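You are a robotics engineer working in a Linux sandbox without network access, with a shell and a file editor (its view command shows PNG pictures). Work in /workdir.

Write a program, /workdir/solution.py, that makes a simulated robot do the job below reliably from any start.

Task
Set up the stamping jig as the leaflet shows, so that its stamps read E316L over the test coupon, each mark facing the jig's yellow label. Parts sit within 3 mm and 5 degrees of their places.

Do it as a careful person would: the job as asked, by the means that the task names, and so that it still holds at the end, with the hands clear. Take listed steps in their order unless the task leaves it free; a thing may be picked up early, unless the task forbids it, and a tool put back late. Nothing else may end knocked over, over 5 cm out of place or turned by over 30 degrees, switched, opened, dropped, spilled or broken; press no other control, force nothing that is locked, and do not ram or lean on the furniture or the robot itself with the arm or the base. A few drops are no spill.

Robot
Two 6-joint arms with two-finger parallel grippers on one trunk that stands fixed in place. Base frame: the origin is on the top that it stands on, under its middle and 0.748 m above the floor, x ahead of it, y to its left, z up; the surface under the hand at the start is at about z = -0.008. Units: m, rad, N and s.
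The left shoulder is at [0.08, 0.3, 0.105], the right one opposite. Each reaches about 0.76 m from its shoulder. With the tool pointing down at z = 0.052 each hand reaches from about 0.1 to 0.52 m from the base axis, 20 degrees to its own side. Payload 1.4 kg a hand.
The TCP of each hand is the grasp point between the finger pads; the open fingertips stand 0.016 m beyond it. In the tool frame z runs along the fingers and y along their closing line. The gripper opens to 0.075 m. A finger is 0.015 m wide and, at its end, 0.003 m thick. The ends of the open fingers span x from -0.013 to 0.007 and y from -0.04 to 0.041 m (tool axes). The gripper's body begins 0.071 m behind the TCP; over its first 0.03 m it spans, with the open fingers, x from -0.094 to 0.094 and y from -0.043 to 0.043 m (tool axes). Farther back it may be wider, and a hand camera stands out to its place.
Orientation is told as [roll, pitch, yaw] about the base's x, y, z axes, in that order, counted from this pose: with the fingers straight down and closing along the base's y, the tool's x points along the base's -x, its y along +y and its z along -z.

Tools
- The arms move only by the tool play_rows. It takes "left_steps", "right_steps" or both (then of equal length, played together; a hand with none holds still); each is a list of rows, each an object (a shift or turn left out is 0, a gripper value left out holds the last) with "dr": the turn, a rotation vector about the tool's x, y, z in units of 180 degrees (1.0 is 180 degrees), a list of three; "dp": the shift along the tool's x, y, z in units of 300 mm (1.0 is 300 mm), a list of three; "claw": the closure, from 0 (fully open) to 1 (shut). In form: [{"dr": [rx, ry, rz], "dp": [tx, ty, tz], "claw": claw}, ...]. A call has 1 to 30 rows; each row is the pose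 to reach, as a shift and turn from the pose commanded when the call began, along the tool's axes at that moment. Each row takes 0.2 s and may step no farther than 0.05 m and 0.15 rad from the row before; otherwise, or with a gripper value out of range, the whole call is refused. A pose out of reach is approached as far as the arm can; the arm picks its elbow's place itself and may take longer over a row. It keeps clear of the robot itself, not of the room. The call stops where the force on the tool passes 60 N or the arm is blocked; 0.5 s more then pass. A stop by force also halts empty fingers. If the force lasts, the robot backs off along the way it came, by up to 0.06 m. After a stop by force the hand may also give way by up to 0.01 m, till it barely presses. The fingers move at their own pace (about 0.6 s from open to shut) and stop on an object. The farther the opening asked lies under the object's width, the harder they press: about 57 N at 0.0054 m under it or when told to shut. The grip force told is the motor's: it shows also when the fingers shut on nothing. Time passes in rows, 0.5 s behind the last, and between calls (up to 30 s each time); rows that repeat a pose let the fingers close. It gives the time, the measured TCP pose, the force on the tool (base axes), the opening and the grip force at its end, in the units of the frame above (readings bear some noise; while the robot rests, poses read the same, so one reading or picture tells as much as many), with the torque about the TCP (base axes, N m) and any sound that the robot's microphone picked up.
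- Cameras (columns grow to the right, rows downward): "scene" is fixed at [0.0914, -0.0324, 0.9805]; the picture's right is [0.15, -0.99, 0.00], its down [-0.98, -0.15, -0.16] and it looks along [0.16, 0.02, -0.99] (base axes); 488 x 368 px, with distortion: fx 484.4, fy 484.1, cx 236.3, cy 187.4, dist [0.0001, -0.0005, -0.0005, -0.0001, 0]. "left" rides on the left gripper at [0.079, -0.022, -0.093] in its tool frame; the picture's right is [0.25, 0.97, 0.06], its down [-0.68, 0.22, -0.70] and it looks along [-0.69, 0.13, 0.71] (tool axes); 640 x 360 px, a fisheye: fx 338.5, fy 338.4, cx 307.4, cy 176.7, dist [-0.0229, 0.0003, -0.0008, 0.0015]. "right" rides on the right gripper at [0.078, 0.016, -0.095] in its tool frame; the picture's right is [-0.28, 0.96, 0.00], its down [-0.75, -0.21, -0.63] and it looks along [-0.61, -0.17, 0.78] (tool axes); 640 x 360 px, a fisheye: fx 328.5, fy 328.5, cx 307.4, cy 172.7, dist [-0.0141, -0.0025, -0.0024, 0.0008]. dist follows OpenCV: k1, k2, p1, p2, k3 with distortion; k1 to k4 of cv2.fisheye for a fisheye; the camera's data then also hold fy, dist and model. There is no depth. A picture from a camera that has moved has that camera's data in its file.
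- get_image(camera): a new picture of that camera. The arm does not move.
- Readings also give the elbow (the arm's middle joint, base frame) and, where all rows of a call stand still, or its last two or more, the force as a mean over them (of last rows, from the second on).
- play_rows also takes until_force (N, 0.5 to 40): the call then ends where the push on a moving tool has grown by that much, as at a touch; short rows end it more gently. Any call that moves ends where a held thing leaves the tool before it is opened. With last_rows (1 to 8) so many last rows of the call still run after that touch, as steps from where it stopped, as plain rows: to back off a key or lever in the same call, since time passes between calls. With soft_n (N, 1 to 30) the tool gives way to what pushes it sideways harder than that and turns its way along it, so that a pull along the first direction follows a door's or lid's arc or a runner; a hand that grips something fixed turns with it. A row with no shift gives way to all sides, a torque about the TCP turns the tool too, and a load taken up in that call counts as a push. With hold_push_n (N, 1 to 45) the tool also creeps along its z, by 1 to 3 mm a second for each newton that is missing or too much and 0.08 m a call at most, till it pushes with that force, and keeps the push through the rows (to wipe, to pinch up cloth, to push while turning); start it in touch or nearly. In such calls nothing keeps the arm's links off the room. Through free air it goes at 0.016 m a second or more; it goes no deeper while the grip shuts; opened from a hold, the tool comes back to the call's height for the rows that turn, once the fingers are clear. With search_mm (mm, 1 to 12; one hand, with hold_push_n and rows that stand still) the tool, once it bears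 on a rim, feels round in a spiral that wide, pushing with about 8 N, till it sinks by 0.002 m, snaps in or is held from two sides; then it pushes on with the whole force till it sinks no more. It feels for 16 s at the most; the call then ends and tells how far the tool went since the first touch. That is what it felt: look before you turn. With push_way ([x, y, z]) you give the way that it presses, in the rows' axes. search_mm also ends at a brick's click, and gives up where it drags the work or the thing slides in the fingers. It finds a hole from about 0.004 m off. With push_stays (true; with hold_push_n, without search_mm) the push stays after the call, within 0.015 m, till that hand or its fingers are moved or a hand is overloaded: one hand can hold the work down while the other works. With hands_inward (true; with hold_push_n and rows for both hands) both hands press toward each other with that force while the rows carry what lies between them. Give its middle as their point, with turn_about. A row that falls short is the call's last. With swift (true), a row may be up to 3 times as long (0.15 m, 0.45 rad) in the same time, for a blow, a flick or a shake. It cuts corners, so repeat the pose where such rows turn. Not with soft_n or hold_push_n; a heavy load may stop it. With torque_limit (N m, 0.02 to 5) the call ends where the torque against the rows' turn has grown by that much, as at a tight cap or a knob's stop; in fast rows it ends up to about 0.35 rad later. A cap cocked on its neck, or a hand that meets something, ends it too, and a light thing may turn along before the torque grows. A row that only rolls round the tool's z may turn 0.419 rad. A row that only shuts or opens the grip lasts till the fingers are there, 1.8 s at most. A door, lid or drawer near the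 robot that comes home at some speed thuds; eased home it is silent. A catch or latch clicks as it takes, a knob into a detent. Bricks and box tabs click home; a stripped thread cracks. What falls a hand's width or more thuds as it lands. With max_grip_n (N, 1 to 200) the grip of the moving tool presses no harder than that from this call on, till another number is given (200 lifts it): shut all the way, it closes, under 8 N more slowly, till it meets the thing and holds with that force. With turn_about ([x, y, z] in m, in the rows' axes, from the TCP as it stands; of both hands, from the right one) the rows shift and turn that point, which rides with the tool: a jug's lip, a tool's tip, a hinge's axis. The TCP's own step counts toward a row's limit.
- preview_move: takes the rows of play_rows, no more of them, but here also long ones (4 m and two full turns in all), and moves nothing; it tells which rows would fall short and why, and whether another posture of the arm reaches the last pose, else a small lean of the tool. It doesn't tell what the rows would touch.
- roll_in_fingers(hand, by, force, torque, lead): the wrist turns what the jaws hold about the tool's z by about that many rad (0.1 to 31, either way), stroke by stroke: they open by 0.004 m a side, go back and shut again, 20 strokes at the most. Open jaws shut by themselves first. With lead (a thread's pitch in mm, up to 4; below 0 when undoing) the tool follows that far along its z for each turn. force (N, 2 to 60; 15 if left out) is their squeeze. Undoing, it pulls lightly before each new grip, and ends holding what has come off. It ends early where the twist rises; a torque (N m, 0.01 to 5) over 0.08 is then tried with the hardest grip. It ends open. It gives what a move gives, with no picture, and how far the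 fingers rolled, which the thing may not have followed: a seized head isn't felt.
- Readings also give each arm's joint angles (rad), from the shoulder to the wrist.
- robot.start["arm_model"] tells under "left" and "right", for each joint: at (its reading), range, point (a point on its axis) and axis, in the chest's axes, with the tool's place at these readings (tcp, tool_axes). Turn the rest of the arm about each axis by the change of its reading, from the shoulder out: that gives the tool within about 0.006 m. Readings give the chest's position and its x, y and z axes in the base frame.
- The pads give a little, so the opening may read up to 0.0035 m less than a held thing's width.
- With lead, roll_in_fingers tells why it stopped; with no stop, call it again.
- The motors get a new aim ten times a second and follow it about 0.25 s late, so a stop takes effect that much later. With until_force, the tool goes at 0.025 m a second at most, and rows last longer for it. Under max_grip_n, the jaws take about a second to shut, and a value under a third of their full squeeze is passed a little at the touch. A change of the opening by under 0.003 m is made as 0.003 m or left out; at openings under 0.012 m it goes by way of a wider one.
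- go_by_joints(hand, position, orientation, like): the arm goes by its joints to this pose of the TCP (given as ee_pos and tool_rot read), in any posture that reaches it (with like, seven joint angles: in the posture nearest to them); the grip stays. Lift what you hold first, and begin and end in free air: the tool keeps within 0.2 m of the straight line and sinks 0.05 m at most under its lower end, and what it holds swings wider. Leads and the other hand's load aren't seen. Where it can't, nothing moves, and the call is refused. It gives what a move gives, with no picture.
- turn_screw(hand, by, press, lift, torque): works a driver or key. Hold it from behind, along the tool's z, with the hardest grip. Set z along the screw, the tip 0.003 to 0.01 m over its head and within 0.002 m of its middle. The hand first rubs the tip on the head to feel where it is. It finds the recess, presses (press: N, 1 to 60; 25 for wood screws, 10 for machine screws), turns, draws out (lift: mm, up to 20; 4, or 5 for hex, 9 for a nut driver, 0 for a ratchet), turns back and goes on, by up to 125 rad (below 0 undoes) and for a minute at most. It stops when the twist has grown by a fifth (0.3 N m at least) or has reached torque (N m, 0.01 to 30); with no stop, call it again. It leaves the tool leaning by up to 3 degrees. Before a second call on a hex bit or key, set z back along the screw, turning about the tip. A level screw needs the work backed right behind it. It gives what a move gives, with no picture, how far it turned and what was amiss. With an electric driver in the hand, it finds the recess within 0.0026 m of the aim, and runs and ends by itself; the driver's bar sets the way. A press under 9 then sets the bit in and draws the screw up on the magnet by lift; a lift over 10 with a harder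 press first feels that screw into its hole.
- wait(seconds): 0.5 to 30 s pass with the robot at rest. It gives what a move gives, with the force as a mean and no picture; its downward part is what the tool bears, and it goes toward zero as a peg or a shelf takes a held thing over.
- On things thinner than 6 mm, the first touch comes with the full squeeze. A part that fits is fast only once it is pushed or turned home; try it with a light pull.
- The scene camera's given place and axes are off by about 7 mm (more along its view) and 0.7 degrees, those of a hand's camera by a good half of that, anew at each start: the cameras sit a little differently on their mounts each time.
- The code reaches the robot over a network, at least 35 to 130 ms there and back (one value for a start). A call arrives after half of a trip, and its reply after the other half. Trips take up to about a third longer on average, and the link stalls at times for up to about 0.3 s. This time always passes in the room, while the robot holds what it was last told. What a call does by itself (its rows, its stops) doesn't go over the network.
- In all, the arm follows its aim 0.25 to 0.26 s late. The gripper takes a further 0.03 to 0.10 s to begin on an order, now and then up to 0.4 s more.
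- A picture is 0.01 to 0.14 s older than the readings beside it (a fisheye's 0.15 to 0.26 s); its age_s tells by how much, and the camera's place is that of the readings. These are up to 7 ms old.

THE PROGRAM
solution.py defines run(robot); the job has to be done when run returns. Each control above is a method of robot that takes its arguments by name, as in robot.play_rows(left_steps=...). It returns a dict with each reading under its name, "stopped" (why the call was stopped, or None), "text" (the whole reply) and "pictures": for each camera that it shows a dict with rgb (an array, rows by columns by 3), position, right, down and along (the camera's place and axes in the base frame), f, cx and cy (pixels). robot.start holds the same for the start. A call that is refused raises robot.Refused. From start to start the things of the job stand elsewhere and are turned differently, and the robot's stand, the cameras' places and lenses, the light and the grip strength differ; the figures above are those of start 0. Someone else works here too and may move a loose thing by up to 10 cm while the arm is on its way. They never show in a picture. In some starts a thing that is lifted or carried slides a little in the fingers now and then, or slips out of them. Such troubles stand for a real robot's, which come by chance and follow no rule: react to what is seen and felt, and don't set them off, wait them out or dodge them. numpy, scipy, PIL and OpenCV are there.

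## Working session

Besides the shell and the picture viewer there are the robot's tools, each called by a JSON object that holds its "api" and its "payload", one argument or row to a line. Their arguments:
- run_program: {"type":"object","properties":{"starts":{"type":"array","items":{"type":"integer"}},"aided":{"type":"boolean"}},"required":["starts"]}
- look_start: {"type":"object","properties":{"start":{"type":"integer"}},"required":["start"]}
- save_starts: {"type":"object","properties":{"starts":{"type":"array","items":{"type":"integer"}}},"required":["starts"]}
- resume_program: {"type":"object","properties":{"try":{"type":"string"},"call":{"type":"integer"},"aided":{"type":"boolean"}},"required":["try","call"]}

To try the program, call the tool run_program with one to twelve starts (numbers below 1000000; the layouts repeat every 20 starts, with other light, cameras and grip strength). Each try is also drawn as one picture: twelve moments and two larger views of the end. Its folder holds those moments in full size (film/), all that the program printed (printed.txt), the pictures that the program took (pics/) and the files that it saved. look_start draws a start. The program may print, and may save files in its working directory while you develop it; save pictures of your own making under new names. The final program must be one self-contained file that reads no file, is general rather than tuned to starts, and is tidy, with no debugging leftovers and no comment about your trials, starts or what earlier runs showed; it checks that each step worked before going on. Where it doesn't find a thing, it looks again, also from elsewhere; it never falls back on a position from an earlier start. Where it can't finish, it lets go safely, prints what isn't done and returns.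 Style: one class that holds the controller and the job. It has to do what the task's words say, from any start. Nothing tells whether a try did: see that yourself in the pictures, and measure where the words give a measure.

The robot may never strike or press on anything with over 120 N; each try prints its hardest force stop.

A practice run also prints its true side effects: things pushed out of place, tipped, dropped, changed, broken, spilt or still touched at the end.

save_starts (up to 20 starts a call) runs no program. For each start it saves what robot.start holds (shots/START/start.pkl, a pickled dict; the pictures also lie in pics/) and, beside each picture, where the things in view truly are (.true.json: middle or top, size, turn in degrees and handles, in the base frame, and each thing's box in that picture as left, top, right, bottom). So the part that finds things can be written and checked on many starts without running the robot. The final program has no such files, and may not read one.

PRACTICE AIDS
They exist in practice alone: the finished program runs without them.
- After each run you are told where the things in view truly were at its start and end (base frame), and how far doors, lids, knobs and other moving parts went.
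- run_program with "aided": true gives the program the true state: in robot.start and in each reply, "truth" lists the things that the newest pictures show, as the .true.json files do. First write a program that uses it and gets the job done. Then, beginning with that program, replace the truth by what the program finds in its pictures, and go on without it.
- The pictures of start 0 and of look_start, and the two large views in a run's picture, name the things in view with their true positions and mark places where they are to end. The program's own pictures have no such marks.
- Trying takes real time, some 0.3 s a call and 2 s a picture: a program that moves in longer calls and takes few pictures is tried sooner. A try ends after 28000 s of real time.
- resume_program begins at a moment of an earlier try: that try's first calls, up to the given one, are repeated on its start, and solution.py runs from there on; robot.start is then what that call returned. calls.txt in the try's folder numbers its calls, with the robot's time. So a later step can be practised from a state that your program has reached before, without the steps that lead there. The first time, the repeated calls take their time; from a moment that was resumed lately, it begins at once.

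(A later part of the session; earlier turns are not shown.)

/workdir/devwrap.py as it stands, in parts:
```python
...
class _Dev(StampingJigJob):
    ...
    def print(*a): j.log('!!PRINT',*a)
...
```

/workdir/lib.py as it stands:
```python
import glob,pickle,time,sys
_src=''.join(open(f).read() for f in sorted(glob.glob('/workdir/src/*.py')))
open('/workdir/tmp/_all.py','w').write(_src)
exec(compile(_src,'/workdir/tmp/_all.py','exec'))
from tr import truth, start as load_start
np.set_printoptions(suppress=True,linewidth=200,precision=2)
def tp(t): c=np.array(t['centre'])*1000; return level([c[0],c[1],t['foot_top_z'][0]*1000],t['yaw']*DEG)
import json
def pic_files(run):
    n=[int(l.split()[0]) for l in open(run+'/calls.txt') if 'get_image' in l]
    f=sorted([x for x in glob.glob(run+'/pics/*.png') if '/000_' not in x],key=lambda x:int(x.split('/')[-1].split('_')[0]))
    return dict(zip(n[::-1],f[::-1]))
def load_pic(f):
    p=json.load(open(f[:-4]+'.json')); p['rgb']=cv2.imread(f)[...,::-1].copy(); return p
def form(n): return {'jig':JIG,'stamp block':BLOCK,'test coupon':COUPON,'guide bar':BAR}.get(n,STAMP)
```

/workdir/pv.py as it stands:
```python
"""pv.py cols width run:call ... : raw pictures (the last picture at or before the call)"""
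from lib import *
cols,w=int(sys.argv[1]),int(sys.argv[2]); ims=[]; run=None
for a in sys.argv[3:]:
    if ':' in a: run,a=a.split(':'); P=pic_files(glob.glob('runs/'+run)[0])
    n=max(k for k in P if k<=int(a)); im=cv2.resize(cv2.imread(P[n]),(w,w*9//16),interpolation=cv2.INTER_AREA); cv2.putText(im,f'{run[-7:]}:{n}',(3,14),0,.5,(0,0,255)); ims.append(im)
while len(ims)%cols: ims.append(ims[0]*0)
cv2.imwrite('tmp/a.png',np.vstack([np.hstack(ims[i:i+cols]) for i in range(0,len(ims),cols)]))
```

```bash
cd /workdir && python3 - <<'E'
import numpy as np
# jig, coupon, bar, green, white, blue, yellow, red : x y yaw ; then slot pitch pair for scale
D={110:[(298,32,-176),(298,32,-177),(298,32,-176),(277,31,-176),(256,30,-175),(319,34,-177),(298,32,-176),(340,35,-176),(316,-215,323,-121)],
111:[(292,74,-21),(292,74,-21),(292,74,159),(311,67,-21),(330,60,-19),(273,81,-21),(292,74,-22),(254,88,-21),(343,-200,337,-110)],
112:[(315,67,-70),(316,67,110),(315,67,-70),(323,48,-69),(330,29,-70),(308,86,-70),(315,68,-69),(301,105,-70),(393,-140,360,-55)],
113:[(292,54,25),(292,54,24),(292,54,25),(311,63,25),(330,71,25),(273,45,25),(292,54,25),(254,36,24),(354,-183,352,-88)],
114:[(251,-38,147),(251,-38,146),(251,-38,147),(235,-27,146),(219,-16,146),(268,-48,147),(252,-38,145),(284,-60,147),(377,-239,356,-153)],
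115:[(251,91,142),(252,91,142),(251,91,-38),(237,102,142),(222,114,141),(266,79,142),(251,91,141),(281,67,142),(367,-115,342,-34)],
116:[(288,133,-166),(288,133,-167),(288,133,-166),(267,128,-167),(247,123,-166),(308,138,-166),(288,133,-166),(328,143,-166),(373,-40,345,50)],
117:[(312,17,17),(312,17,-163),(312,17,-163),(332,22,18),(352,29,18),(292,11,18),(312,17,17),(272,5,17),(320,-242,339,-150)],
118:[(304,59,-43),(305,59,137),(304,59,-43),(319,46,-42),(333,32,-43),(290,72,-43),(304,59,-42),(276,85,-43),(325,-163,319,-75)],
119:[(238,-2,-4),(238,-2,176),(238,-2,-4),(256,-4,-4),(275,-4,-4),(219,-1,-3),(238,-2,-5),(201,1,-3),(235,-212,265,-134)]}
for s,r in D.items():
    jx,jy,a=r[0]; p=r[-1]; k=np.hypot(p[0]-p[2],p[1]-p[3])/90; u=np.array([np.cos(np.radians(a)),np.sin(np.radians(a))])
    e=[np.hypot(*(np.array(q[:2])-(jx,jy)-u*o*k)) for q,o in zip(r[1:8],(0,0,20,40,-20,0,-40))]
    t=[abs((q[2]-a+m/2)%m-m/2) for q,m in zip(r[1:8],(180,180)+(360,)*5)]
    print(s,'max mm',round(max(e),1),'max deg',max(t))
E
md5sum solution.py; cmp solution.py runs/037_start119/solution.py && echo same; ls runs/037_start118/film | tail -4; python3 pv.py 4 400 $(for s in 110 111 112 113 114 115 116 117 118 119; do echo 037_start$s:9999; done)
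```

```text
110 max mm 0.9 max deg 1.0
111 max mm 0.7 max deg 2.0
112 max mm 1.1 max deg 1.0
113 max mm 0.9 max deg 1.0
114 max mm 1.1 max deg 2.0
115 max mm 1.0 max deg 1.0
116 max mm 0.7 max deg 1.0
117 max mm 1.1 max deg 1.0
118 max mm 1.0 max deg 1.0
119 max mm 0.9 max deg 1.0
b29d6aab34b8aa82cc2687d59c03d9f9  solution.py
same
08_634s.png
09_745s.png
10_882s.png
11_1028s.png
```

View /workdir/tmp/a.png

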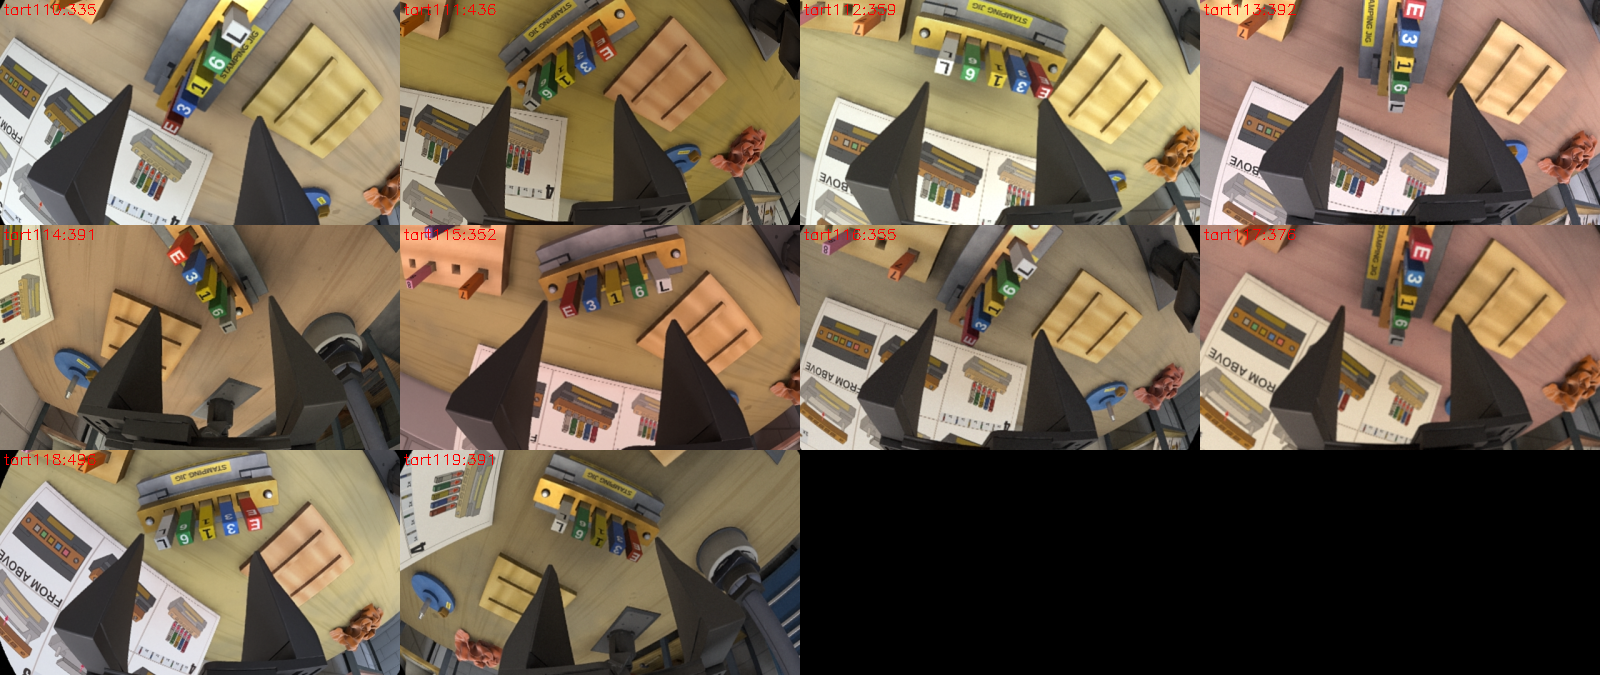

